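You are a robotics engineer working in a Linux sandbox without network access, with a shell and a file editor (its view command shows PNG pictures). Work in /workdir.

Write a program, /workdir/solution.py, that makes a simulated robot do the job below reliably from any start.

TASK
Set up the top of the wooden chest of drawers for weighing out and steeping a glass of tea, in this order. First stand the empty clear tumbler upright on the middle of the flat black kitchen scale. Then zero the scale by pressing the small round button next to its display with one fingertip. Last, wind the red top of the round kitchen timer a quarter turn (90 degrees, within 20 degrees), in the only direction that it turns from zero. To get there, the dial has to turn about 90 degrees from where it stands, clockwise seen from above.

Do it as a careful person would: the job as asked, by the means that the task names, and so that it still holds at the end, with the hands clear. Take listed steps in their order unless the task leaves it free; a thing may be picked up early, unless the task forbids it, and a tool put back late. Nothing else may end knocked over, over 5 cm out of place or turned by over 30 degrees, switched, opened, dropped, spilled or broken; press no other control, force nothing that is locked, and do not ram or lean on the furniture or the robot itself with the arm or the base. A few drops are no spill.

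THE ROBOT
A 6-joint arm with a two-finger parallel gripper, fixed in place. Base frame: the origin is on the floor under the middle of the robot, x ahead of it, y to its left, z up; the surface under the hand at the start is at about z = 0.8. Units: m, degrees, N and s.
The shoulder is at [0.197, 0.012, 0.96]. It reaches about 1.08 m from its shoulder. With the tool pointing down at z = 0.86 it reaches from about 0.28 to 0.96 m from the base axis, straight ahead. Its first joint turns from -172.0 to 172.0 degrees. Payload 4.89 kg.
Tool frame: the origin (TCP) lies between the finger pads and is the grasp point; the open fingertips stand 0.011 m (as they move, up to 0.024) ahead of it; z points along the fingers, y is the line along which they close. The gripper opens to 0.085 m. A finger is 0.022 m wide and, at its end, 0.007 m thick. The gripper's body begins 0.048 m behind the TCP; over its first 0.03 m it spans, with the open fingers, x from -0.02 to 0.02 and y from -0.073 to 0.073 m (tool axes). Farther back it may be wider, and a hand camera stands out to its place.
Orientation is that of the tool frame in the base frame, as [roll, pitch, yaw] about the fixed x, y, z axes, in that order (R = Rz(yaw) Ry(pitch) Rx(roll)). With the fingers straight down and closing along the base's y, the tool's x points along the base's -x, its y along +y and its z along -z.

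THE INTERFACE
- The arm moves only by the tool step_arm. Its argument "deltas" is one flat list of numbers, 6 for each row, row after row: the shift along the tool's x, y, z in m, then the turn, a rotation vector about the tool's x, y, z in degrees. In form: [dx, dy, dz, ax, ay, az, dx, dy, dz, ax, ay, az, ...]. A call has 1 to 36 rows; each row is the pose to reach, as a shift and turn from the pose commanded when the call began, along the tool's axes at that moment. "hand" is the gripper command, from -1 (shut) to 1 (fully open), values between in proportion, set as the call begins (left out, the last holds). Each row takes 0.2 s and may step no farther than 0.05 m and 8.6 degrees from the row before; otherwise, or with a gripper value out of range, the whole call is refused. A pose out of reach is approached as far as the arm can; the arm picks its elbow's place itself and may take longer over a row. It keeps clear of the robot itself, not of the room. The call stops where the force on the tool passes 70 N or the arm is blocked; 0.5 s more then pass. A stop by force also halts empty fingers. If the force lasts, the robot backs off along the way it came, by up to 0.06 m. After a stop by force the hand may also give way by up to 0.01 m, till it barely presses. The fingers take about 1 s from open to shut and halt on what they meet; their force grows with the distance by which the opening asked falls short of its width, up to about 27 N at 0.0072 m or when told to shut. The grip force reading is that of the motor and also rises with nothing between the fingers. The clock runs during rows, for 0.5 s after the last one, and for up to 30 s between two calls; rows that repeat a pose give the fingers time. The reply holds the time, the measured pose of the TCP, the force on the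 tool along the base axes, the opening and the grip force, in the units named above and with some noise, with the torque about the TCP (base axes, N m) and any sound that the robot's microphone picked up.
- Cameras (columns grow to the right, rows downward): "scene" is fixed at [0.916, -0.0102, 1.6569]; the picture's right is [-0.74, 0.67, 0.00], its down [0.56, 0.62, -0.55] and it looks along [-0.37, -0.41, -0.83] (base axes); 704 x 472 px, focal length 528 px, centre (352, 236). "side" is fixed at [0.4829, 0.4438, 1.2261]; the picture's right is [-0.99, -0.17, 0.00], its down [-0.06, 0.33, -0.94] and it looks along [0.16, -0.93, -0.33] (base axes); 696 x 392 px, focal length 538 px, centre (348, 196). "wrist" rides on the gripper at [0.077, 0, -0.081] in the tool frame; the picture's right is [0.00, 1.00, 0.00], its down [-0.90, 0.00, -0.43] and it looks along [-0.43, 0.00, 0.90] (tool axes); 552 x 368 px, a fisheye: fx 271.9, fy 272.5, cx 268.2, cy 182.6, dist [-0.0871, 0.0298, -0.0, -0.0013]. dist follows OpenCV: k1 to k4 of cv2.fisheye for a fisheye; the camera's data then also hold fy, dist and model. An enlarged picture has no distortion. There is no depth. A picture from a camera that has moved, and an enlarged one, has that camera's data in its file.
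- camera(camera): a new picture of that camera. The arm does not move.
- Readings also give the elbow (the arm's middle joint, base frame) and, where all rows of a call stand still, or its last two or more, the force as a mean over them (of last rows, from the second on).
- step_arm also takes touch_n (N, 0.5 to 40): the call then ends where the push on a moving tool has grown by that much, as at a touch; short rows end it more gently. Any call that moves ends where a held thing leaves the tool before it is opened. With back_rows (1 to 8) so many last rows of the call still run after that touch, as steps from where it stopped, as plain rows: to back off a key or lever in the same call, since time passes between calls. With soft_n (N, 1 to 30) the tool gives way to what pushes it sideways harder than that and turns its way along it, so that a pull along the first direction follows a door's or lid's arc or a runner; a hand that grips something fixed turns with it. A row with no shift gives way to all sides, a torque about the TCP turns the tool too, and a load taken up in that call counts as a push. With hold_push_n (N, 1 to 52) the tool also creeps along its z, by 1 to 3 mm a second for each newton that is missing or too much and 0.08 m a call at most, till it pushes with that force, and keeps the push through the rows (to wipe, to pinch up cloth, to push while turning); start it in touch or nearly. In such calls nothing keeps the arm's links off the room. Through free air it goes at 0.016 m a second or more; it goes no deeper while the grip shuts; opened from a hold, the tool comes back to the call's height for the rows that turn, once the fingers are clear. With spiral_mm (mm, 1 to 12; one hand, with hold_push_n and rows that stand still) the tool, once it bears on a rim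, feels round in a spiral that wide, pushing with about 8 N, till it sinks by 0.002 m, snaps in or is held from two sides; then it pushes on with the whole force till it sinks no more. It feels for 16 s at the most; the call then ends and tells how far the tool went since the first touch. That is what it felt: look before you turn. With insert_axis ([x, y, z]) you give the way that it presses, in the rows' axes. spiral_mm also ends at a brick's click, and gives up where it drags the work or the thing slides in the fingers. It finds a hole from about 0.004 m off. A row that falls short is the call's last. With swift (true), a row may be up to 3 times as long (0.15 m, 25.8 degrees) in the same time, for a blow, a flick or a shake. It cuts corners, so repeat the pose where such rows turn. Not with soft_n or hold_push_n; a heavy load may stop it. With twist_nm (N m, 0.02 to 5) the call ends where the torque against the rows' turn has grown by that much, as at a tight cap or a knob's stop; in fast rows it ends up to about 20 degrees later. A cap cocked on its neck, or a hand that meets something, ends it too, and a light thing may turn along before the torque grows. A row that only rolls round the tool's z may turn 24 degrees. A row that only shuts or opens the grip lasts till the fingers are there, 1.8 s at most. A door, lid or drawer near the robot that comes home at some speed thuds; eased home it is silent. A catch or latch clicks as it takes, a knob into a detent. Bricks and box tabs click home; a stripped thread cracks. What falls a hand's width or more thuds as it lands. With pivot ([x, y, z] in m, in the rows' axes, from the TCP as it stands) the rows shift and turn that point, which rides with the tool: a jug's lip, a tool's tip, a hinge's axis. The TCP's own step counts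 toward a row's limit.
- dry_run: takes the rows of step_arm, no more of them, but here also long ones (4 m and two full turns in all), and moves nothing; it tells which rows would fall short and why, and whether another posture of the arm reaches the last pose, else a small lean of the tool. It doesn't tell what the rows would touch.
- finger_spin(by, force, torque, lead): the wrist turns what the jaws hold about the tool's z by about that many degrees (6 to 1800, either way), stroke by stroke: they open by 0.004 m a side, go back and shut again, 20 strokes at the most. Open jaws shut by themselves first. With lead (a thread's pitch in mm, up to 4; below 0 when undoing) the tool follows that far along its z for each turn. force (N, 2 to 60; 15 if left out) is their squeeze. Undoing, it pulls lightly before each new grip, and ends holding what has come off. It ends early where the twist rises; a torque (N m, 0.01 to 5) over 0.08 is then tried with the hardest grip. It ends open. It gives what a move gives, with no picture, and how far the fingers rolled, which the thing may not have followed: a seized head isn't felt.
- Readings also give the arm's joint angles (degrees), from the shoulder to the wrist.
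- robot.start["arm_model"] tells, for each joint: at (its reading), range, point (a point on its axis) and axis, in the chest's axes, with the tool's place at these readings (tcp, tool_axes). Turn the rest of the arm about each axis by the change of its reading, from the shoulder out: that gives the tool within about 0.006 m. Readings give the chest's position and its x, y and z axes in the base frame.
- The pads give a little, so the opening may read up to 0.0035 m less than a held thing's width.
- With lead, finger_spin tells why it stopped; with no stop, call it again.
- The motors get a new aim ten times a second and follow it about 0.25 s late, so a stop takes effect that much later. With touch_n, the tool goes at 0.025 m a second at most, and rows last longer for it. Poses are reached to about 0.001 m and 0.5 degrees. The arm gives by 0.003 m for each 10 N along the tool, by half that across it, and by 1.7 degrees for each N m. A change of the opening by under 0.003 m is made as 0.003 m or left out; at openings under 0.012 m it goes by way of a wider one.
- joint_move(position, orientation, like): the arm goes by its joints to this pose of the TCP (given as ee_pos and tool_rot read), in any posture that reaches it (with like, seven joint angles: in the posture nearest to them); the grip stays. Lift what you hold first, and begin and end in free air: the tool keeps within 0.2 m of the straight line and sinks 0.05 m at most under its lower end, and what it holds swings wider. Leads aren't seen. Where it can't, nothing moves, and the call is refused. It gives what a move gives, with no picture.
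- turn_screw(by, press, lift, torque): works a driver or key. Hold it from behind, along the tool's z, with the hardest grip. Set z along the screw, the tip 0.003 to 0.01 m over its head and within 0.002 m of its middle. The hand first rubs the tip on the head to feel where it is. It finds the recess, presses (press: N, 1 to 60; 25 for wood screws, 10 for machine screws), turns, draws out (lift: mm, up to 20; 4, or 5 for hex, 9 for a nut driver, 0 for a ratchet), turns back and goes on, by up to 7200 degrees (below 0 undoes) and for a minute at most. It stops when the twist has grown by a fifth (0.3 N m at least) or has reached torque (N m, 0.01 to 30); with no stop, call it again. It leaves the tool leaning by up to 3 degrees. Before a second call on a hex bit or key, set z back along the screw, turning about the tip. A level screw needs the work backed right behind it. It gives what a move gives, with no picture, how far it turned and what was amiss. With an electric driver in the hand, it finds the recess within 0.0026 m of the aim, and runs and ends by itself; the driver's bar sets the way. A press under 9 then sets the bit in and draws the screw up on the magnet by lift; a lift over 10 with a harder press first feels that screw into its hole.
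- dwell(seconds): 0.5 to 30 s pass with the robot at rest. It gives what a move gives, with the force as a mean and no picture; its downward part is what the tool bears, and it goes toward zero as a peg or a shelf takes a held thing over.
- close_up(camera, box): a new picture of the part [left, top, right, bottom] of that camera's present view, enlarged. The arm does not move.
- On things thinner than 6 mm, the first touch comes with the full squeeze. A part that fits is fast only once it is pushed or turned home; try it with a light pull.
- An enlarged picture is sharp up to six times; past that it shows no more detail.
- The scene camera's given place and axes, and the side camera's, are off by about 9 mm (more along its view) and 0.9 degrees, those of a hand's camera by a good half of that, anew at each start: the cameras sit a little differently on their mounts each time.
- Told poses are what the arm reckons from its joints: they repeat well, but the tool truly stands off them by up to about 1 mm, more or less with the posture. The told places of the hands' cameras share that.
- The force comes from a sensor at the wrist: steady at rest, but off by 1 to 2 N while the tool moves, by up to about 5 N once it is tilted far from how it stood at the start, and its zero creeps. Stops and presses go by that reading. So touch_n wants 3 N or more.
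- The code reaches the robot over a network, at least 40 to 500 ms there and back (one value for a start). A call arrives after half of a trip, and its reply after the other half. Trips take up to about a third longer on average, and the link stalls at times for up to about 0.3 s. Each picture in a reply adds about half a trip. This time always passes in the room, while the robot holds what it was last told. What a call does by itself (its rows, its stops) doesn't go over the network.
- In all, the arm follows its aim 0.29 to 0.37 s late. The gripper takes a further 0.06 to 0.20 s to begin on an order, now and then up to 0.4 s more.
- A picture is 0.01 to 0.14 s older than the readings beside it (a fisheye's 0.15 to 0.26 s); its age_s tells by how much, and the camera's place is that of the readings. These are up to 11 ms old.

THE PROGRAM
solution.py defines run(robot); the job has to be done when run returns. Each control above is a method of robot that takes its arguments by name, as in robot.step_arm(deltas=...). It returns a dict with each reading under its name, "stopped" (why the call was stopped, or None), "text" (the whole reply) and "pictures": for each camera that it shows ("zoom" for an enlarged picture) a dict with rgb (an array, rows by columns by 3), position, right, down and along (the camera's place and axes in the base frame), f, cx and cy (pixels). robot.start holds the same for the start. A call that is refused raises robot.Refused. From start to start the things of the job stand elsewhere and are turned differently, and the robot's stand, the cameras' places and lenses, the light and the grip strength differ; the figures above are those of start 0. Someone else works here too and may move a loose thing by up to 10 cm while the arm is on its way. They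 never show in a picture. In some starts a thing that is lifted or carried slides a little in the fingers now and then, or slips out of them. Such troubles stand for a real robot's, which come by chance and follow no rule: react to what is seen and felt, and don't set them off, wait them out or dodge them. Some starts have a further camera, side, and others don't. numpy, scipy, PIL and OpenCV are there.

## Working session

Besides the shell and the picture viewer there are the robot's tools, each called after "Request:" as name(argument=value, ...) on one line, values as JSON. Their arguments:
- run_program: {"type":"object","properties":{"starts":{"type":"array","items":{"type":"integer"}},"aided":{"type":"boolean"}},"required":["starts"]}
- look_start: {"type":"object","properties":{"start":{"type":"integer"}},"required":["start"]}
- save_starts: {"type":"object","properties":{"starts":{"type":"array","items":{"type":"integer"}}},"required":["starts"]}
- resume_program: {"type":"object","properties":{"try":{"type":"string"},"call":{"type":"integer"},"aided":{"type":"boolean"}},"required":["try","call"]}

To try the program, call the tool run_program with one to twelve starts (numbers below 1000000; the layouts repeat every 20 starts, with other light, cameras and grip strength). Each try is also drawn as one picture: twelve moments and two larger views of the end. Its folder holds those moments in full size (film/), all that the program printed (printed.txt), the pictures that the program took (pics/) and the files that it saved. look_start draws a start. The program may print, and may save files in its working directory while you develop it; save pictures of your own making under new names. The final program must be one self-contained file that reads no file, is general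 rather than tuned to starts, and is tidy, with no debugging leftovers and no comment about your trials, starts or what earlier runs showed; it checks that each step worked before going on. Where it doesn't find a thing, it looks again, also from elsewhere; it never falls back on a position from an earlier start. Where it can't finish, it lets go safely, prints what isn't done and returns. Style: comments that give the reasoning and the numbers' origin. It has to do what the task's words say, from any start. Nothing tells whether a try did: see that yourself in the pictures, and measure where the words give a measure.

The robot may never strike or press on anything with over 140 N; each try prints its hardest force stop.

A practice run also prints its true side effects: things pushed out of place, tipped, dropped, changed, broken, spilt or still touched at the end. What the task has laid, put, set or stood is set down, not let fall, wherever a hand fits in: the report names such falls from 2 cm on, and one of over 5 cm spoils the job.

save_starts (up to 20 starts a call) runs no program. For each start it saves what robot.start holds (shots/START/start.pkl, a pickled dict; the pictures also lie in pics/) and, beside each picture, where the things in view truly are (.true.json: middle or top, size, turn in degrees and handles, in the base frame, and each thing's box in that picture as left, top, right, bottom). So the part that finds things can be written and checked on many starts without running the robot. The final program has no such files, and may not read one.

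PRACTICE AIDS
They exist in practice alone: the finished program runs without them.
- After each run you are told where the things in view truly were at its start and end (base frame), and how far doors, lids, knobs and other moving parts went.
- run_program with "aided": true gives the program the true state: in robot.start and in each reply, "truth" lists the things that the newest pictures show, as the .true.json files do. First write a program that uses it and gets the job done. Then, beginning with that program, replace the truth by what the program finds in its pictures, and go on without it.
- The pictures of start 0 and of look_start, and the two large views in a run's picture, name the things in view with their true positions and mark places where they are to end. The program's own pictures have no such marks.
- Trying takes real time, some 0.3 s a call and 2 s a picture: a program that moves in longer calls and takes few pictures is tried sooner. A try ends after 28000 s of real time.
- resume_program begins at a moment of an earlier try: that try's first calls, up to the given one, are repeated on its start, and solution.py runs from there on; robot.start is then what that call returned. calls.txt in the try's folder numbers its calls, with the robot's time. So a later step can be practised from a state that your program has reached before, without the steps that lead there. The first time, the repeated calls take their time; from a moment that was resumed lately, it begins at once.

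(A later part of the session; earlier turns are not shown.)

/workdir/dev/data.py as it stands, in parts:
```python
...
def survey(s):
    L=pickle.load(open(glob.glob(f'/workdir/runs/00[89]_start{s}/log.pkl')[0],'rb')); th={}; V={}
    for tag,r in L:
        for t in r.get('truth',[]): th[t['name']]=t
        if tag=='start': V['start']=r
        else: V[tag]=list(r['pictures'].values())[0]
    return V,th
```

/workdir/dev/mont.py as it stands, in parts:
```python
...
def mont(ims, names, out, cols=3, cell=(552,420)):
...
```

View /workdir/pics/a.png

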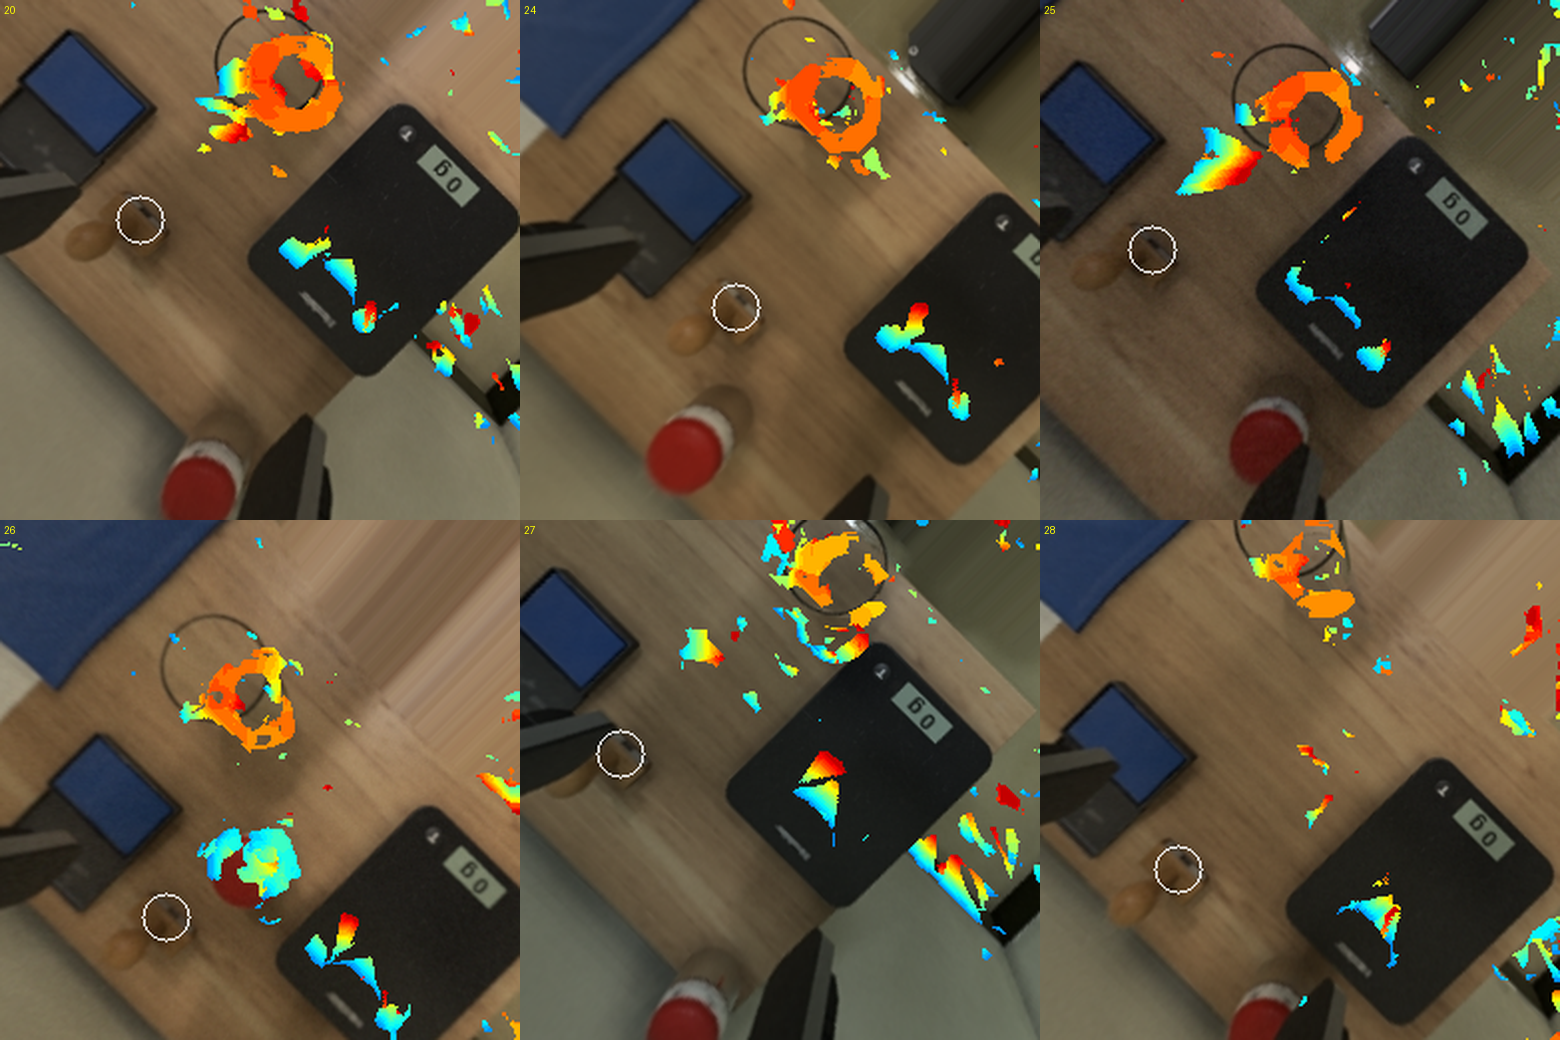

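```bash
cd /workdir; ls; ls dev runs; cat dev/base.py; cat dev/vis.py
```

```text
dev
pics
runs
shots
solution.py
start0
summ.py
dev:
base.py
cal.pkl
data.py
e1.py
e2.py
e3.py
e4.py
e5.py
e6.py
e7.py
mont.py
t1.py
t2.py
t3.py
t4.py
t5.py
t6.py
v1.py
v2.py
v3.py
vis.py

runs:
002_start0
003_start0
004_start0
005_start0
006_start3
007_start3
008_start20
008_start21
008_start22
008_start23
008_start24
008_start25
008_start26
008_start27
008_start28
008_start29
import numpy as np, cv2, pickle
from scipy.spatial.transform import Rotation as Rot

def tool_down(yaw, tilt=0.0):
    """yaw: azimuth the camera looks toward (tool -x); tilt>0 leans fingertips toward that azimuth."""
    R0 = np.diag([-1.0, 1.0, -1.0])
    return Rot.from_euler('z', yaw, degrees=True).as_matrix() @ Rot.from_euler('y', -tilt, degrees=True).as_matrix() @ R0

class Arm:
    def __init__(s, robot):
        s.robot = robot; s.last = robot.start; s.log = []; s.cp, s.cR = s.p, s.R; s.quiet = False
    def note(s, r, tag=''):
        s.last = r
        if s.quiet: return r
        print(tag, 't=%.1f' % r['time_s'], r['ee_pos'], r['tool_rot'], 'F', r['contact_force'], 'T', r['ft_torque'], 'w', r['width'], r['finger_force'], 'STOP' if r['stopped'] else '', r['stopped'] or '', list(r.get('pictures', {})))
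        extra = [l for l in r['text'].split('\n') if l.split(':')[0] not in ('time_s','ee_pos','tool_rot','contact_force','ft_torque','width','finger_force','joint angles','elbow',"joints allow a turn about the tool's z of",'chest position','chest axes')]
        if extra: print('    ', extra)
        return r
    @property
    def p(s): return np.array(s.last['ee_pos'], float)
    @property
    def R(s): return Rot.from_euler('xyz', s.last['tool_rot'], degrees=True).as_matrix()
    def rows(s, p, R=None, step=0.04, turn=8.0):
        R0, p0 = s.cR, s.cp
        R = R0 if R is None else R
        d = R0.T @ (np.asarray(p) - p0); rv = Rot.from_matrix(R0.T @ R).as_rotvec(degrees=True)
        n = max(1, int(np.ceil(max(np.linalg.norm(d) / step, np.linalg.norm(rv) / turn))))
        n = min(n, 36)
        return [float(v) for k in range(1, n + 1) for v in np.r_[d * k / n, rv * k / n]]
    def move(s, p, R=None, step=0.04, turn=8.0, tag='move', **kw):
        r = s.note(s.robot.step_arm(deltas=s.rows(p, R, step, turn), **kw), tag)
        if r['stopped']: s.cp, s.cR = s.p, s.R
        else: s.cp, s.cR = np.array(p, float), (s.cR if R is None else R)
        return r
    def hand(s, w, n=1):
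        return s.note(s.robot.step_arm(deltas=[0.0] * 6 * n, hand=float(np.clip(w / 0.085 * 2 - 1, -1, 1))), 'hand')
    def pic(s, cam, tag):
        r = s.robot.camera(camera=cam); s.log.append((tag, {k: v for k, v in r.items()})); return r
    def zoom(s, cam, box, tag):
        r = s.robot.close_up(camera=cam, box=[int(b) for b in box]); s.log.append((tag, {k: v for k, v in r.items()})); return r
    def save(s):
        pickle.dump(s.log, open('log.pkl', 'wb'))

def project(c, P):
    P = np.asarray(P, float) - c['position']
    x, y, z = P @ c['right'], P @ c['down'], P @ c['along']
    if c.get('model') == 'fisheye':
        r = np.hypot(x, y) + 1e-12; th = np.arctan2(r, z); k = c['dist']
        td = th * (1 + k[0]*th**2 + k[1]*th**4 + k[2]*th**6 + k[3]*th**8)
        return np.stack([c['cx'] + c['f']*td*x/r, c['cy'] + c['fy']*td*y/r], -1)
    return np.stack([c['cx'] + c['f']*x/z, c['cy'] + c.get('fy', c['f'])*y/z], -1)
def box_at(c, P, half):
    u, v = project(c, P); H, W = c['rgb'].shape[:2]
    hx, hy = half * 1.5, half
    u = np.clip(u, hx, W - hx); v = np.clip(v, hy, H - hy)
    return [u - hx, v - hy, u + hx, v + hy]
def truth(r):
    return {t['name']: t for t in r['truth']} if isinstance(r['truth'], list) else r['truth']
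import cv2
import numpy as np
from scipy import ndimage, optimize, signal
from scipy.spatial.transform import Rotation

UP = np.array([0.0, 0.0, 1.0])
TOP_Z = 0.80
GLASS_H, GLASS_R, RIM_WALL = 0.092, 0.039, 0.0022
SCALE_H, SCALE_HALF, SCALE_CORNER = 0.018, np.array([0.110, 0.085]), 0.02
DISPLAY_AT, DISPLAY_HALF = np.array([0.0863, 0.0]), np.array([0.0124, 0.0305])
TIMER_R, TIMER_H = 0.031, 0.062


def heading(deg):
    a = np.radians(deg)
    return np.stack([np.cos(a), np.sin(a), np.zeros_like(a)], -1)


def at_height(p, z):
    return np.array([p[0], p[1], z])


class View:
    def __init__(self, pic, mount=np.zeros(6)):
        self.pic = pic
        self.rgb = np.asarray(pic['rgb'], np.float32)
        self.grey = self.rgb.mean(axis=2)
        told = Rotation.from_matrix(np.column_stack([pic['right'], pic['down'], pic['along']])).as_matrix()
        self.position = np.asarray(pic['position']) + told @ mount[:3]
        self.axes = told @ Rotation.from_rotvec(mount[3:]).as_matrix()
        self.fisheye = pic.get('model') == 'fisheye'

    def project(self, points):
        pic = self.pic
        x, y, z = np.moveaxis((np.asarray(points) - self.position) @ self.axes, -1, 0)
        if self.fisheye:
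            r = np.hypot(x, y) + 1e-12
            angle = np.arctan2(r, z)
            gain = angle * (1 + sum(k * angle ** (2 * i + 2) for i, k in enumerate(pic['dist']))) / r
            ahead = angle < np.radians(58)
        else:
            ahead = z > 0.01
            gain = 1 / np.maximum(z, 0.01)
        half = 0.65 if self.fisheye else 0.5
        u = pic['cx'] - half + pic['f'] * gain * x
        v = pic['cy'] - half + pic.get('fy', pic['f']) * gain * y
        rows, cols = self.grey.shape
        return u, v, ahead & (u > 1) & (u < cols - 2) & (v > 1) & (v < rows - 2)

    def sample(self, points, image=None):
        u, v, seen = self.project(points)
        image = self.grey if image is None else image
        return cv2.remap(image, u.astype(np.float32), v.astype(np.float32), cv2.INTER_LINEAR,
                         borderMode=cv2.BORDER_REPLICATE), seen

    def pixel_size(self, point):
        return np.linalg.norm(point - self.position) / self.pic['f']

    def smooth(self, point, step, image=None):
        image = self.grey if image is None else image
        sigma = 0.45 * step / self.pixel_size(point)
        return cv2.GaussianBlur(image, (0, 0), sigma) if sigma > 0.5 else image

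    def aim(self, z):
        along = self.axes[:, 2]
        return self.position + along * (z - self.position[2]) / min(along[2], -0.3)


def level_grid(centre, half, step):
    ticks = np.arange(-round(half / step), round(half / step) + 1) * step
    x, y = np.meshgrid(ticks, ticks, indexing='ij')
    return np.stack([x, y, np.zeros_like(x)], -1) + centre


def unit_slopes(grey, seen, floor):
    logs = cv2.GaussianBlur(np.log(grey + 12), (0, 0), 0.8)
    gx, gy = np.gradient(logs)
    slope = (gx + 1j * gy) * ndimage.binary_erosion(seen, iterations=2)
    return slope / (np.abs(slope) + floor)


def rectangle(centre, half, corner, step):
    points, normals = [], []
    for axis in (0, 1):
        run = np.arange(-half[1 - axis] + corner + step / 2, half[1 - axis] - corner, step)
        for sign in (-1, 1):
            normal = sign * 1j ** axis
            points.append(complex(*centre) + normal * half[axis] + 1j ** (1 - axis) * run)
            normals.append(np.full(len(run), normal))
    return np.concatenate(points), np.concatenate(normals)


def match_outline(slopes, points, normals, step):
    n = int(np.abs(points).max() / step) + 2
    kernel = np.zeros((2 * n + 1, 2 * n + 1), complex)
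    np.add.at(kernel, (np.round(points.real / step).astype(int) + n, np.round(points.imag / step).astype(int) + n), normals / len(points))
    f = lambda a, k: cv2.filter2D(a.astype(np.float32), -1, k.astype(np.float32), borderType=cv2.BORDER_CONSTANT)
    return f(slopes.real, kernel.real) + f(slopes.imag, kernel.imag)


def spot_scale(view, near, reach, top_z=TOP_Z):
    step = 0.003
    grid = level_grid(at_height(near, top_z + SCALE_H), reach + 0.14, step)
    grey, seen = view.sample(grid, view.smooth(near, step))
    slopes = unit_slopes(grey, seen, 0.06)
    body, body_n = rectangle((0, 0), SCALE_HALF, SCALE_CORNER, step)
    lcd, lcd_n = rectangle(DISPLAY_AT, DISPLAY_HALF, 0.002, step / 2)
    best = (-1, None, None)
    for yaw in np.arange(0, 360, 3.0):
        turn = np.exp(1j * np.radians(yaw))
        a = match_outline(slopes, body * turn, body_n * turn, step)
        b = match_outline(slopes, lcd * turn, -lcd_n * turn, step)
        score = (a + b) / 2
        k = np.unravel_index(score.argmax(), score.shape)
        if score[k] > best[0]:
            best = (score[k], grid[k], yaw, a[k], b[k])
    return best


def ring_map(view, grid, step):
    centre = grid[len(grid) // 2, len(grid) // 2]
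    grey, seen = view.sample(grid, view.smooth(centre, step))
    logs = np.log(grey + 12)
    seen = ndimage.binary_erosion(seen, iterations=3)
    angles = np.arange(0, 360, 7.5)
    n = int(GLASS_R / step) + 6
    padded = np.pad(logs, n, mode='edge'); pseen = np.pad(seen, n)
    def shifted(a, r, deg):
        d = heading(deg) * r / step
        return cv2.warpAffine(a, np.float32([[1, 0, d[1]], [0, 1, d[0]]]), a.shape[::-1], flags=cv2.INTER_LINEAR | cv2.WARP_INVERSE_MAP, borderMode=cv2.BORDER_REPLICATE)
    r = GLASS_R - RIM_WALL / 2
    gap = max(0.003, 2.0 * view.pixel_size(centre))
    total = np.zeros_like(logs)
    seenf = seen.astype(np.float32)
    for deg in angles:
        dip = np.minimum(shifted(logs, r - gap, deg), shifted(logs, r + gap, deg)) - shifted(logs, r, deg)
        total += np.clip(dip / 0.12, 0, 1) * shifted(seenf, r, deg)
    return total / len(angles)


def redness(rgb):
    r, g, b = np.moveaxis(rgb, -1, 0)
    return (r - np.maximum(g, b)) / (r + 10)


def find_edges(view, points, normals, reach, image=None, step=0.0002):
    """Offsets along the normals at which the image rises most steeply, and the rise there."""
    offsets = np.arange(-reach, reach + step / 2, step)
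    values, seen = view.sample(points[:, None] + offsets[:, None] * normals[:, None], image)
    width = max(0.7 * view.pixel_size(points.mean(axis=0)) / step, 1.0)
    slope = ndimage.gaussian_filter1d(values, width, axis=1, order=1, mode='nearest') * width * 2.5
    k = np.clip(slope.argmax(axis=1), 1, len(offsets) - 2)
    a, b, c = (slope[np.arange(len(k)), k + d] for d in (-1, 0, 1))
    shift = np.clip(0.5 * (a - c) / np.minimum(a - 2 * b + c, -1e-9), -1, 1)
    return offsets[k] + shift * step, b * seen.all(axis=1)


def scale_points(pose, local):
    """pose = x, y, z, yaw; local as complex numbers."""
    w = np.asarray(local) * np.exp(1j * np.radians(pose[3]))
    return np.stack([w.real, w.imag, 0 * w.real], -1) + pose[:3]


def display_corners(view, pose):
    logs = np.log(view.grey + 12)
    corners = scale_points(pose, complex(*DISPLAY_AT) + np.array([1, -1, -1, 1]) * DISPLAY_HALF[0] + 1j * np.array([1, 1, -1, -1]) * DISPLAY_HALF[1])
    for reach in (0.0045, 0.002, 0.0015):
        lines = []; info = []
        for a, b in zip(corners, np.roll(corners, -1, axis=0)):
            along = (b - a) / np.linalg.norm(b - a)
            inward = np.cross(UP, along)
            t = np.linspace(0.1, 0.9, 25)
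            pts = a + t[:, None] * (b - a)
            off, rise = find_edges(view, pts, np.tile(inward, (25, 1)), reach)
            i, j = np.triu_indices(25, 6)
            slope = np.median((off[j] - off[i]) / (t[j] - t[i]))
            base = np.median(off - slope * t)
            good = (np.abs(off - base - slope * t) < 0.0003) & (rise > 3)
            if good.sum() < 13:
                if reach < 0.002: return None
            else:
                slope, base = np.polyfit(t[good], off[good], 1)
            lines.append(np.cross(np.r_[(a + base * inward)[:2], 1], np.r_[(b + (base + slope) * inward)[:2], 1]))
        meets = np.cross(np.roll(lines, 1, axis=0), lines)
        corners = np.column_stack([meets[:, :2] / meets[:, 2:], np.full(4, pose[2])])
    return corners


def fit_circle(angles, radii, weights, scale):
    """Robust fit of radii = r + dx cos + dy sin."""
    basis = np.column_stack([np.ones(len(angles)), heading(angles)[:, :2]])
    w = weights
    for s in scale * np.array([6, 4, 3, 2, 1.5, 1, 1, 1]):
        root = np.sqrt(w)
        fit = np.linalg.lstsq(basis * root[:, None], radii * root, rcond=None)[0]
        miss = radii - basis @ fit
        w = weights / (1 + (miss / s) ** 2) ** 2
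    return fit, miss


def fit_rim(view, centre, sign=1, r0=0.0403):
    angles = np.arange(0, 360, 4.0)
    out = heading(angles)
    logs = np.log(view.grey + 12)
    for reach in (0.003, 0.002, 0.0015):
        off, rise = find_edges(view, centre + r0 * out, sign * out, reach, logs)
        fit, miss = fit_circle(angles, off, np.clip(rise / 0.3, 0.001, 1), 0.0003)
        centre = centre + np.r_[fit[1:], 0]
    return centre, r0 + fit[0], np.mean((np.abs(miss) < 0.0005) & (rise > 0.1))


DIAL_PROFILE = np.array([(0.031, 0.050), (0.0305, 0.054), (0.028, 0.059), (0.022, 0.062)])


def red_blobs(view):
    rgb = cv2.GaussianBlur(view.rgb, (0, 0), 1.0)
    mask = ndimage.binary_opening(redness(rgb) > 0.45, iterations=2)
    labels, n = ndimage.label(mask)
    return [np.argwhere(labels == k + 1)[:, ::-1].astype(float) for k in range(n)]


def dial_miss(view, blob, centre, profile=DIAL_PROFILE):
    ways = heading(np.arange(0, 360, 10.0))
    ring = heading(np.arange(0, 360, 3.0))
    u, v, _ = view.project(np.concatenate([centre + r * ring + z * UP for r, z in profile]))
    model = (np.column_stack([u, v]) @ ways[:, :2].T).max(axis=0)
    return ((blob @ ways[:, :2].T).max(axis=0) + 0.5 - model) * view.pixel_size(centre)
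```

```bash
cd /workdir; cat dev/t2.py; cat dev/data.py; cat dev/e7.py; cat dev/mont.py
```

```text
import sys, time; sys.path.insert(0,'dev')
from data import *; from vis import *
np.set_printoptions(precision=2,suppress=True,linewidth=200)
res={}
for s in range(20,30):
    V,th=survey(s)
    pan=np.array(th['kitchen scale pan']['top']); c=pan+0.018*heading(135.)
    obs=[]; sc=[]
    for k in ['C0','C1','C2','C3','C4']:
        v=View(V[k]); b=spot_scale(v,c,0.05); pose=np.r_[b[1],b[2]]
        cs=display_corners(v,pose); sc.append(round(float(b[0]),2))
        if cs is None: print('   fail',k); continue
        rays=(cs-v.position)@v.axes; obs.append((V[k],rays/np.linalg.norm(rays,axis=1)[:,None]))
    def resid(x,free=True):
        m=x[:6]; pose=x[6:10]; h=x[10:12]
        C=scale_points(pose, np.array([1,-1,-1,1])*h[0]+1j*np.array([1,1,-1,-1])*h[1]); r=[]
        for pic,rays in obs:
            v=View.__new__(View); told=Rotation.from_matrix(np.column_stack([pic['right'],pic['down'],pic['along']])).as_matrix()
            pos=pic['position']+told@m[:3]; ax=told@Rotation.from_rotvec(m[3:]).as_matrix()
            d=rays@ax.T; hit=pos+d*((pose[2]-pos[2])/d[:,2])[:,None]
            r.append((hit-C)[:,:2].ravel()/0.0003)
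        return np.r_[np.concatenate(r),m[:3]/0.004,m[3:]/np.radians(0.4),(pose[2]-0.818)/0.003]
    x0=np.r_[np.zeros(6),c+0.085*heading(135.),135,0.014,0.034]
    o=optimize.least_squares(resid,x0,x_scale=np.r_[[1e-3]*9,1,1e-3,1e-3]); x=o.x
    rel=(x[6:9]-pan)
    print(s,sc,'t',x[:3]*1000,'r',np.degrees(x[3:6]),'z %.1f yaw %.2f'%(x[8]*1000,x[9]),'half',x[10:]*1000,'rel u,v %.1f %.1f'%(rel@heading(135.)*1000,rel@heading(225.)*1000),'rms %.2f'%(np.sqrt(np.mean(o.fun[:-7]**2))*0.3))
    res[s]=x
pickle.dump(res,open('dev/cal.pkl','wb'))
import pickle, json, glob, os, numpy as np
def shot(s):
    d=pickle.load(open(f'/workdir/shots/{s}/start.pkl','rb')); th={}
    for f in glob.glob(f'/workdir/shots/{s}/pics/*.true.json'):
        for t in json.load(open(f))['things']: th.setdefault(t['name'],t)
    return d,th
def shots(): return sorted(int(x) for x in os.listdir('/workdir/shots'))
def survey(s):
    L=pickle.load(open(glob.glob(f'/workdir/runs/00[89]_start{s}/log.pkl')[0],'rb')); th={}; V={}
    for tag,r in L:
        for t in r.get('truth',[]): th[t['name']]=t
        if tag=='start': V['start']=r
        else: V[tag]=list(r['pictures'].values())[0]
    return V,th
def go(a, p, R):
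    rows = a.rows(p, R, 0.04, 8.0); rows = rows + rows[-6:] * 2
    if len(rows) > 216: rows = rows[:216]
    r = a.note(a.robot.step_arm(deltas=rows))
    if r['stopped']: print(r['stopped']); a.cp, a.cR = a.p, a.R
    else: a.cp, a.cR = np.array(p, float), R
def run(robot):
    a = Arm(robot); a.quiet = True
    T = truth(robot.start); a.log.append(('start', dict(robot.start)))
    g = np.array(T['tumbler']['centre']); pan = np.array(T['kitchen scale pan']['top']); dial = np.array(T['dial']['centre']); btn = np.array(T['kitchen scale tare button']['centre'])
    n = -45
    u = np.array([-1, 1, 0]) / np.sqrt(2)
    D = pan + 0.104 * u
    for k, (yaw, z) in enumerate([(70, 1.05), (-70, 1.05), (-70, 0.95), (70, 0.95)]):
        go(a, [D[0], D[1], z], tool_down(n + yaw))
        r = a.pic('wrist', f'C{k}')
        if k >= 2: a.zoom('wrist', box_at(r['pictures']['wrist'], D, 45), f'C{k}z')
    R = tool_down(n, 25)
    go(a, D - R[:, 2] * 0.17, R); a.pic('wrist', 'C4')
    go(a, [g[0], g[1], 1.02], tool_down(n)); a.pic('wrist', 'T0')
    go(a, [g[0], g[1], 0.925], tool_down(n)); r = a.pic('wrist', 'T1')
    a.zoom('wrist', box_at(r['pictures']['wrist'], g + [0, 0, 0.046], 60), 'T1z')
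    go(a, [g[0], g[1], 1.02], tool_down(n))
    m = (g + pan) / 2 - 0.03 * u
    go(a, [m[0], m[1], 1.05], tool_down(n)); a.pic('wrist', 'M')
    for k, yaw in enumerate([-45, 0, 45]):
        R = tool_down(n + yaw, 25)
        look = R @ np.array([-0.431, 0, 0.902])
        p = dial - 0.29 * look - R @ np.array([0.077, 0, -0.081])
        go(a, p, R); r = a.pic('wrist', f'K{k}')
        a.zoom('wrist', box_at(r['pictures']['wrist'], dial - [0, 0, 0.015], 30), f'K{k}z')
    a.save()
import sys
from PIL import Image, ImageDraw
def mont(ims, names, out, cols=3, cell=(552,420)):
    rows=(len(ims)+cols-1)//cols
    M=Image.new('RGB',(cell[0]*cols,cell[1]*rows))
    for i,(im,n) in enumerate(zip(ims,names)):
        if not isinstance(im,Image.Image): im=Image.fromarray(im)
        k=min(cell[0]/im.width,cell[1]/im.height); im=im.resize((int(im.width*k),int(im.height*k)),Image.LANCZOS)
        x,y=(i%cols)*cell[0],(i//cols)*cell[1]
        M.paste(im,(x,y)); ImageDraw.Draw(M).text((x+4,y+4),str(n),fill='yellow')
    M.save(out)
if __name__=='__main__':
    fs=sys.argv[3:]
    mont([Image.open(f).convert('RGB') for f in fs],[f.split('/')[-1] for f in fs],sys.argv[1],int(sys.argv[2]))
```

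View /workdir/start0/pics/000_scene.png

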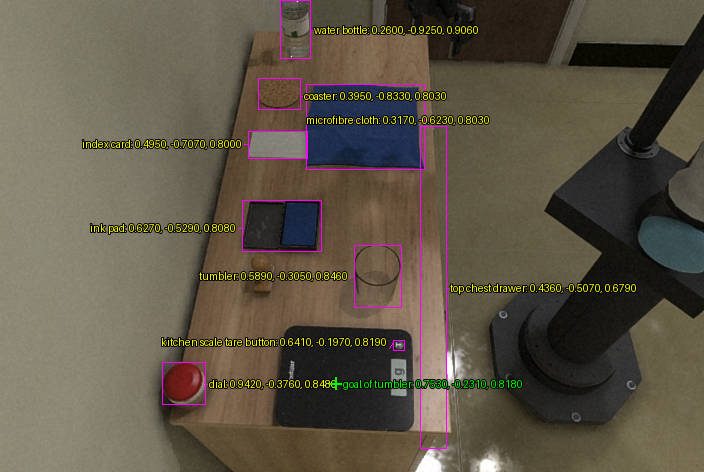

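```bash
cd /workdir; cat dev/e5.py; cat dev/e4.py | head -60; cat dev/t5.py; cat dev/t4.py; cat runs/005_start0/printed.txt | head -70
```

```text
def st(r):
    T = truth(r); return np.array([T['dial']['now'], T.get('kitchen timer', {}).get('yaw', np.nan), *T['dial']['centre'][:2]])
def run(robot):
    a = Arm(robot); a.quiet = True
    T = truth(robot.start)
    dial = np.array(T['dial']['centre'])
    a.move([0.6, -0.3, 1.05], tool_down(-45))
    tilt = 22
    R = tool_down(-30, tilt)
    p = dial + [0, 0, 0.012]
    a.move(p - R[:, 2] * 0.12, R, hand=0.8)
    a.move(p - R[:, 2] * 0.04, R)
    for z, dz in [(.860, .0), (.860, .001), (.860, .002), (.860, .004), (.860, .006), (.863, .004), (.866, .004), (.869, .004), (.858, .004), (.857, .004), (.856, .004), (.855, .004), (.860, .002), (.860, .008)]:
        r = a.pic('wrist', 'g'); s0 = st(r)
        p = np.array([s0[2], s0[3], z])
        a.move(p, R, turn=6)
        f0 = np.array(robot.dwell(seconds=0.5)['contact_force'])
        a.hand(0.0)
        a.move(p - [0, 0, dz], None)
        r = a.note(robot.dwell(seconds=0.5)); f1 = np.array(r['mean force']); z1 = a.p[2]; w = r['width']
        a.move(a.cp, tool_down(-60, tilt), turn=5)
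        r = a.note(robot.dwell(seconds=0.5)); f2 = np.array(r['mean force']); z2 = a.p[2]; e = a.p - p
        a.move(p, None)
        a.hand(0.0765)
        r = a.pic('wrist', 'g'); s1 = st(r)
        print('z', z, 'dz', dz, 'w', w, 'zs', z1, z2, 'F', (f1 - f0).round(1), (f2 - f0).round(1), 'd dial, body, xy', (s1 - s0).round(3), 'dial', s1[0], e.round(4))
def st(r):
    T = truth(r); return (T['dial']['now'], T['dial']['centre'], T.get('kitchen timer', {}).get('yaw'))
def run(robot):
    a = Arm(robot)
    T = truth(robot.start)
    dial = np.array(T['dial']['centre'])
    a.move([0.6, -0.4, 1.05], tool_down(-45))
    tilt = 22
    R = tool_down(-30, tilt)
    p = dial + [0, 0, 0.009]
    a.move(p - R[:, 2] * 0.12, R, hand=0.8)
    a.move(p - R[:, 2] * 0.04, R)
    a.move(p, R, step=0.005, touch_n=4)
    for dz in (0.001, 0.002, 0.003, 0.004, 0.006):
        print('=== dz', dz)
        a.hand(0.0)
        a.move(a.p - [0, 0, dz], None)
        r = a.note(robot.dwell(seconds=0.5)); print(st(r))
        rv = a.R.T @ np.array([0, 0, -30.0])
        a.note(robot.step_arm(deltas=[float(v) for j in range(1, 7) for v in np.r_[0, 0, 0, rv * j / 6]]), 'turn')
        r = a.note(robot.dwell(seconds=0.5))
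        r = a.pic('wrist', 'g'); print(st(r))
        a.hand(0.0765)
        a.move(p, R, turn=6)
        r = a.pic('wrist', 'g'); print(st(r))
    a.move(p - R[:, 2] * 0.12, R)
    a.note(robot.dwell(seconds=30))
    r = a.pic('wrist', 'g'); print(st(r))
import sys, time; sys.path.insert(0,'dev')
from data import *; from vis import *; from mont import mont
np.set_printoptions(precision=1,suppress=True,linewidth=200)
cal=pickle.load(open('dev/cal.pkl','rb')); ims=[]
for s in range(20,30):
    V,th=survey(s); st=V['start']
    R=Rotation.from_euler('xyz',st['tool_rot'],degrees=True).as_matrix(); p=np.array(st['ee_pos'])
    c=st['pictures']['wrist']; A=np.column_stack([c['right'],c['down'],c['along']])
    acc=0
    for k in ['T0','M','K0','K1','K2','C0','C1']:
        pic=dict(V[k]); pic.update(position=np.array([0.0768,0,-0.0817]),right=np.array([0,1.,0]),down=np.array([-0.9024,0,-0.431]),along=np.array([-0.431,0,0.9024]))
        v=View(pic,cal[s][:6])
        y=np.arange(-0.06,0.06,0.0002); z=np.arange(-0.03,0.02,0.0002); Y,Z=np.meshgrid(y,z)
        im,_=v.sample(np.stack([0*Y+0.011,Y,Z],-1),v.rgb); acc=acc+im/7
    im=(255*(acc/255)**0.5).astype(np.uint8).copy()
    for yy in (-0.04265,0.04265): im[::5,int(round((yy+0.06)/0.0002))]=(255,255,0)
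    im[int((0.011+0.03)/0.0002),::5]=(255,255,0)
    ims.append(im)
    print(s,(R.T@(c['position']-p))*1000)
mont(ims,list(range(20,30)),'pics/a.png',3,(604,254))
import sys, time; sys.path.insert(0,'dev')
from data import *; from vis import *
np.set_printoptions(precision=1,suppress=True,linewidth=200)
cal=pickle.load(open('dev/cal.pkl','rb'))
for s in range(20,30):
    V,th=survey(s); g=np.array(th['tumbler']['centre']); g[2]=0.892; out=f'{s} '
    for k in ['T0','T1','T1z']:
        v=View(V[k],cal[s][:6]); G=level_grid(g,0.1,0.0015); m=ring_map(v,G,0.0015); i=np.unravel_index(m.argmax(),m.shape)
        c,r,q=fit_rim(v,G[i]); e=c-g
        c2,r2,q2=fit_rim(v,G[i],-1,0.038); e2=c2-g
        out+=f'| {k} {m[i]:.2f} lat {e@heading(45.)*1000:4.1f} {e2@heading(45.)*1000:4.1f} fwd {e@heading(-45.)*1000:4.1f} {e2@heading(-45.)*1000:4.1f} r {r*1000:.1f} {r2*1000:.1f} q {q:.2f} {q2:.2f} '
    print(out)
move t=2.9 [0.6005, -0.3996, 1.0501] [-179.8, 0.0, 135.0] F [-0.4, -0.3, -0.1] T [-0.01, -0.08, -0.01] w 0.0853 0.1   []
move t=5.2 [0.903, -0.3534, 0.9691] [179.9, 21.7, 149.9] F [1.3, -0.3, -1.0] T [0.01, 0.11, -0.08] w 0.0772 0.1   []
move t=6.6 [0.9288, -0.3689, 0.8947] [-180.0, 22.3, 149.9] F [1.5, -0.5, -0.2] T [0.03, 0.18, -0.1] w 0.0772 0.1   []
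move t=9.3 [0.9427, -0.3759, 0.8573] [-180.0, 22.4, 149.9] F [1.6, -0.2, -0.3] T [0.0, 0.19, -0.09] w 0.0772 0.1   []
=== dz 0.001
hand t=11.3 [0.9426, -0.376, 0.8577] [-180.0, 22.1, 149.9] F [2.5, -0.6, 2.1] T [0.0, 0.26, -0.11] w 0.0617 26.5   []
     ['mean force: [2.06, -0.34, 1.45]']
move t=12.2 [0.9426, -0.376, 0.8577] [-180.0, 22.1, 149.9] F [2.0, -0.5, 3.6] T [0.01, 0.21, -0.09] w 0.0617 25.9   []
 t=13.4 [0.9426, -0.376, 0.8577] [-180.0, 22.1, 149.9] F [2.3, -0.4, 3.9] T [0.0, 0.27, -0.11] w 0.0617 25.9   []
     ['mean force: [2.24, -0.37, 3.62]']
(0.0, [0.942, -0.376, 0.848], 36.0)
turn t=15.4 [0.9427, -0.3756, 0.8577] [-180.0, 22.1, 120.2] F [1.2, -0.5, 1.8] T [-0.09, 0.15, -0.11] w 0.0617 26.2   []
 t=16.6 [0.9427, -0.3756, 0.8577] [-180.0, 22.1, 120.1] F [0.8, -0.5, 2.4] T [-0.1, 0.11, -0.1] w 0.0617 26.3   []
     ['mean force: [1.04, -0.74, 2.24]']
(27.3, [0.943, -0.375, 0.848], 34.0)
hand t=18.1 [0.9426, -0.3758, 0.8554] [180.0, 22.1, 120.2] F [1.7, -0.4, -1.7] T [-0.06, 0.18, -0.13] w 0.0769 0.1   []
     ['mean force: [1.34, -0.32, -0.3]']
move t=19.9 [0.9419, -0.3764, 0.8575] [-179.9, 22.2, 149.9] F [2.1, -0.4, -1.0] T [0.0, 0.25, -0.13] w 0.0769 0.1   []
(26.9, [0.943, -0.375, 0.848], 34.0)
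=== dz 0.002
hand t=22.1 [0.9419, -0.3763, 0.8579] [180.0, 22.2, 149.8] F [2.2, -0.3, 1.5] T [-0.04, 0.2, -0.12] w 0.062 26.2   []
     ['mean force: [1.77, -0.24, 0.31]']
move t=23.1 [0.9419, -0.3763, 0.8579] [180.0, 22.2, 149.8] F [1.8, -0.5, 4.3] T [0.03, 0.22, -0.1] w 0.062 27.0   []
 t=24.3 [0.9419, -0.3763, 0.8579] [180.0, 22.2, 149.8] F [1.9, -0.4, 4.1] T [0.02, 0.23, -0.1] w 0.062 26.9   []
     ['mean force: [1.75, -0.24, 4.27]']
(26.9, [0.942, -0.376, 0.848], 33.0)
turn t=26.2 [0.942, -0.3764, 0.8579] [180.0, 22.2, 119.9] F [0.5, -0.6, 2.6] T [-0.06, 0.16, -0.12] w 0.062 26.9   []
 t=27.4 [0.942, -0.3764, 0.8579] [180.0, 22.2, 119.9] F [0.7, -0.4, 3.2] T [-0.07, 0.19, -0.13] w 0.062 26.7   []
     ['mean force: [0.71, -0.32, 3.03]']
(54.0, [0.942, -0.376, 0.848], 30.0)
hand t=29.5 [0.942, -0.3763, 0.8579] [-180.0, 22.2, 119.8] F [1.5, 0.4, -1.8] T [-0.16, 0.14, -0.15] w 0.0769 0.1   []
     ['mean force: [1.53, 0.04, -1.61]']
move t=31.4 [0.9418, -0.3763, 0.8545] [180.0, 21.6, 150.0] F [1.5, -0.3, -0.2] T [0.02, 0.22, -0.11] w 0.0769 0.0   []
(53.6, [0.942, -0.376, 0.848], 30.0)
=== dz 0.003
hand t=33.9 [0.9416, -0.3762, 0.8548] [-180.0, 21.6, 150.1] F [1.2, 0.1, -0.5] T [-0.04, 0.18, -0.12] w 0.0617 26.5   []
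     ['mean force: [1.35, 0.14, -0.51]']
move t=34.9 [0.9416, -0.3762, 0.8547] [-180.0, 21.7, 150.1] F [1.2, 0.1, 3.6] T [0.02, 0.25, -0.11] w 0.0617 26.9   []
 t=36.0 [0.9416, -0.3762, 0.8547] [-180.0, 21.7, 150.1] F [1.0, 0.1, 4.1] T [0.02, 0.24, -0.11] w 0.0617 26.7   []
     ['mean force: [1.17, 0.39, 3.97]']
(53.5, [0.942, -0.376, 0.848], 30.0)
turn t=38.0 [0.9416, -0.3758, 0.8547] [179.9, 21.9, 120.0] F [1.4, -1.1, 4.2] T [-0.06, 0.14, -0.05] w 0.0617 26.4   []
 t=39.1 [0.9417, -0.3758, 0.8547] [179.9, 21.9, 120.0] F [1.2, -0.9, 3.8] T [-0.07, 0.13, -0.09] w 0.0617 26.8   []
     ['mean force: [1.04, -0.83, 4.17]']
(53.7, [0.942, -0.376, 0.848], 1.0)
hand t=41.2 [0.9416, -0.3758, 0.8547] [179.9, 21.9, 119.9] F [1.7, -0.4, -1.5] T [-0.07, 0.17, -0.11] w 0.0769 0.0   []
     ['mean force: [1.55, -0.53, -1.17]']
move t=43.1 [0.9423, -0.3759, 0.8535] [-179.9, 21.9, 150.2] F [1.3, -0.3, -1.3] T [-0.02, 0.13, -0.08] w 0.0769 0.1   []
(53.2, [0.942, -0.376, 0.848], 1.0)
=== dz 0.004
hand t=45.6 [0.9423, -0.376, 0.8537] [-179.9, 21.9, 150.2] F [1.1, -0.3, -1.1] T [-0.02, 0.1, -0.08] w 0.0617 26.4   []
     ['mean force: [1.23, -0.25, -0.96]']
move t=46.6 [0.9422, -0.376, 0.8537] [-179.9, 22.0, 150.2] F [0.6, -0.1, 5.2] T [0.05, 0.2, -0.07] w 0.0617 26.4   []
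 t=47.7 [0.9422, -0.376, 0.8537] [-179.9, 22.0, 150.2] F [0.5, 0.3, 4.9] T [-0.01, 0.18, -0.09] w 0.0617 26.6   []
     ['mean force: [0.6, 0.19, 4.94]']
(53.2, [0.942, -0.376, 0.848], 1.0)
turn t=49.8 [0.9428, -0.3758, 0.8537] [-179.9, 21.9, 120.3] F [2.4, 0.7, 5.0] T [-0.09, 0.19, -0.1] w 0.0617 26.0   []
 t=51.0 [0.9427, -0.3759, 0.8537] [-179.9, 22.0, 120.2] F [2.6, 0.5, 4.5] T [-0.1, 0.21, -0.15] w 0.0617 26.1   []
     ['mean force: [2.61, 0.27, 4.77]']
(53.3, [0.943, -0.375, 0.848], -29.0)
hand t=53.0 [0.9428, -0.3758, 0.8537] [-179.9, 21.9, 120.2] F [1.6, 0.0, -1.4] T [-0.09, 0.17, -0.16] w 0.0772 0.1   []
     ['mean force: [1.6, -0.18, -1.29]']
move t=54.8 [0.9416, -0.3766, 0.8528] [-179.9, 21.9, 150.1] F [1.4, -0.5, -0.9] T [0.01, 0.17, -0.12] w 0.0772 0.1   []
(52.9, [0.943, -0.376, 0.848], -29.0)
=== dz 0.006
hand t=57.2 [0.9417, -0.3763, 0.8532] [180.0, 21.9, 150.0] F [1.3, -0.5, -0.4] T [0.01, 0.17, -0.11] w 0.062 26.7   []
     ['mean force: [1.73, -0.28, -0.58]']
move t=58.1 [0.9417, -0.3762, 0.8532] [-180.0, 22.0, 150.0] F [1.1, 0.4, 8.2] T [0.05, 0.37, -0.13] w 0.062 26.1   []
 t=59.3 [0.9417, -0.3762, 0.8532] [-180.0, 22.0, 150.0] F [0.8, 0.1, 8.2] T [0.09, 0.33, -0.13] w 0.062 26.7   []
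     ['mean force: [0.63, 0.37, 8.18]']
```

```bash
cd /workdir; cat > dev/v4.py <<'E'
import sys; sys.path.insert(0,'dev')
from data import *; from mont import mont
s=int(sys.argv[1]); V,th=survey(s)
ks=['C0','C2','C2z','C4','T0','T1','M','K0','K0z','K1','K1z','K2z']
mont([V[k]['rgb'] for k in ks],ks,'pics/a.png',4,(480,330))
for n,t in th.items(): print(n,{k:v for k,v in t.items() if k not in('name','box')})
E
python3 dev/v4.py 22
```

```text
tumbler {'centre': [0.446, -0.475, 0.846], 'size': [0.08, 0.078, 0.092], 'yaw': -1.0, 'tilt': 0, 'foot_top_z': [0.8, 0.892]}
kitchen scale pan {'top': [0.727, -0.26, 0.818], 'size': [0.146, 0.14], 'yaw': -135.0}
kitchen scale tare button {'centre': [0.615, -0.225, 0.819], 'handles': [[0.615, -0.225, 0.821]], 'moves': 'slides', 'axis': [0.0, 0.0, -1.0], 'now': -0.0, 'shut_open': [0.0, 0.002]}
dial {'centre': [0.813, -0.417, 0.848], 'moves': 'turns', 'axis': [0.0, 0.0, -1.0], 'pivot': [0.813, -0.417, 0.839], 'now': 0.0, 'shut_open': [0.0, 355.0]}
kitchen scale {'centre': [0.714, -0.247, 0.809], 'size': [0.17, 0.22, 0.018], 'yaw': -135.0, 'tilt': 0, 'foot_top_z': [0.8, 0.818]}
kitchen timer {'centre': [0.813, -0.417, 0.817], 'size': [0.062, 0.062, 0.034], 'yaw': -43.0, 'tilt': 0, 'foot_top_z': [0.8, 0.834]}
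rubber stamp {'centre': [0.7, -0.488, 0.839], 'size': [0.062, 0.032, 0.078], 'yaw': -135.0, 'tilt': 0, 'foot_top_z': [0.8, 0.878], 'handles': [[0.7, -0.488, 0.861]]}
ink pad {'centre': [0.601, -0.558, 0.808], 'size': [0.11, 0.144, 0.016], 'yaw': -135.0, 'tilt': 0, 'foot_top_z': [0.8, 0.816]}
microfibre cloth {'centre': [0.282, -0.588, 0.803], 'corners': [[0.457, -0.582, 0.804], [0.277, -0.405, 0.803], [0.104, -0.584, 0.803], [0.284, -0.761, 0.803]], 'top_z': 0.806, 'own_corners': [[0.277, -0.405, 0.803], [0.104, -0.584, 0.803], [0.284, -0.761, 0.803], [0.457, -0.582, 0.804]], 'lies_open': 1.0}
index card {'centre': [0.46, -0.672, 0.8], 'size': [0.127, 0.076, 0.0], 'yaw': -45.0, 'tilt': 0, 'foot_top_z': [0.8, 0.8]}
top chest drawer {'centre': [0.401, -0.471, 0.679], 'handles': [[0.459, -0.172, 0.698], [0.101, -0.53, 0.698]], 'moves': 'slides', 'axis': [-0.71, 0.71, 0.0], 'now': 0.0, 'shut_open': [0.0, 0.343]}
coaster {'centre': [0.36, -0.797, 0.803], 'size': [0.1, 0.1, 0.006], 'yaw': -45.0, 'tilt': 0, 'foot_top_z': [0.8, 0.806]}
```

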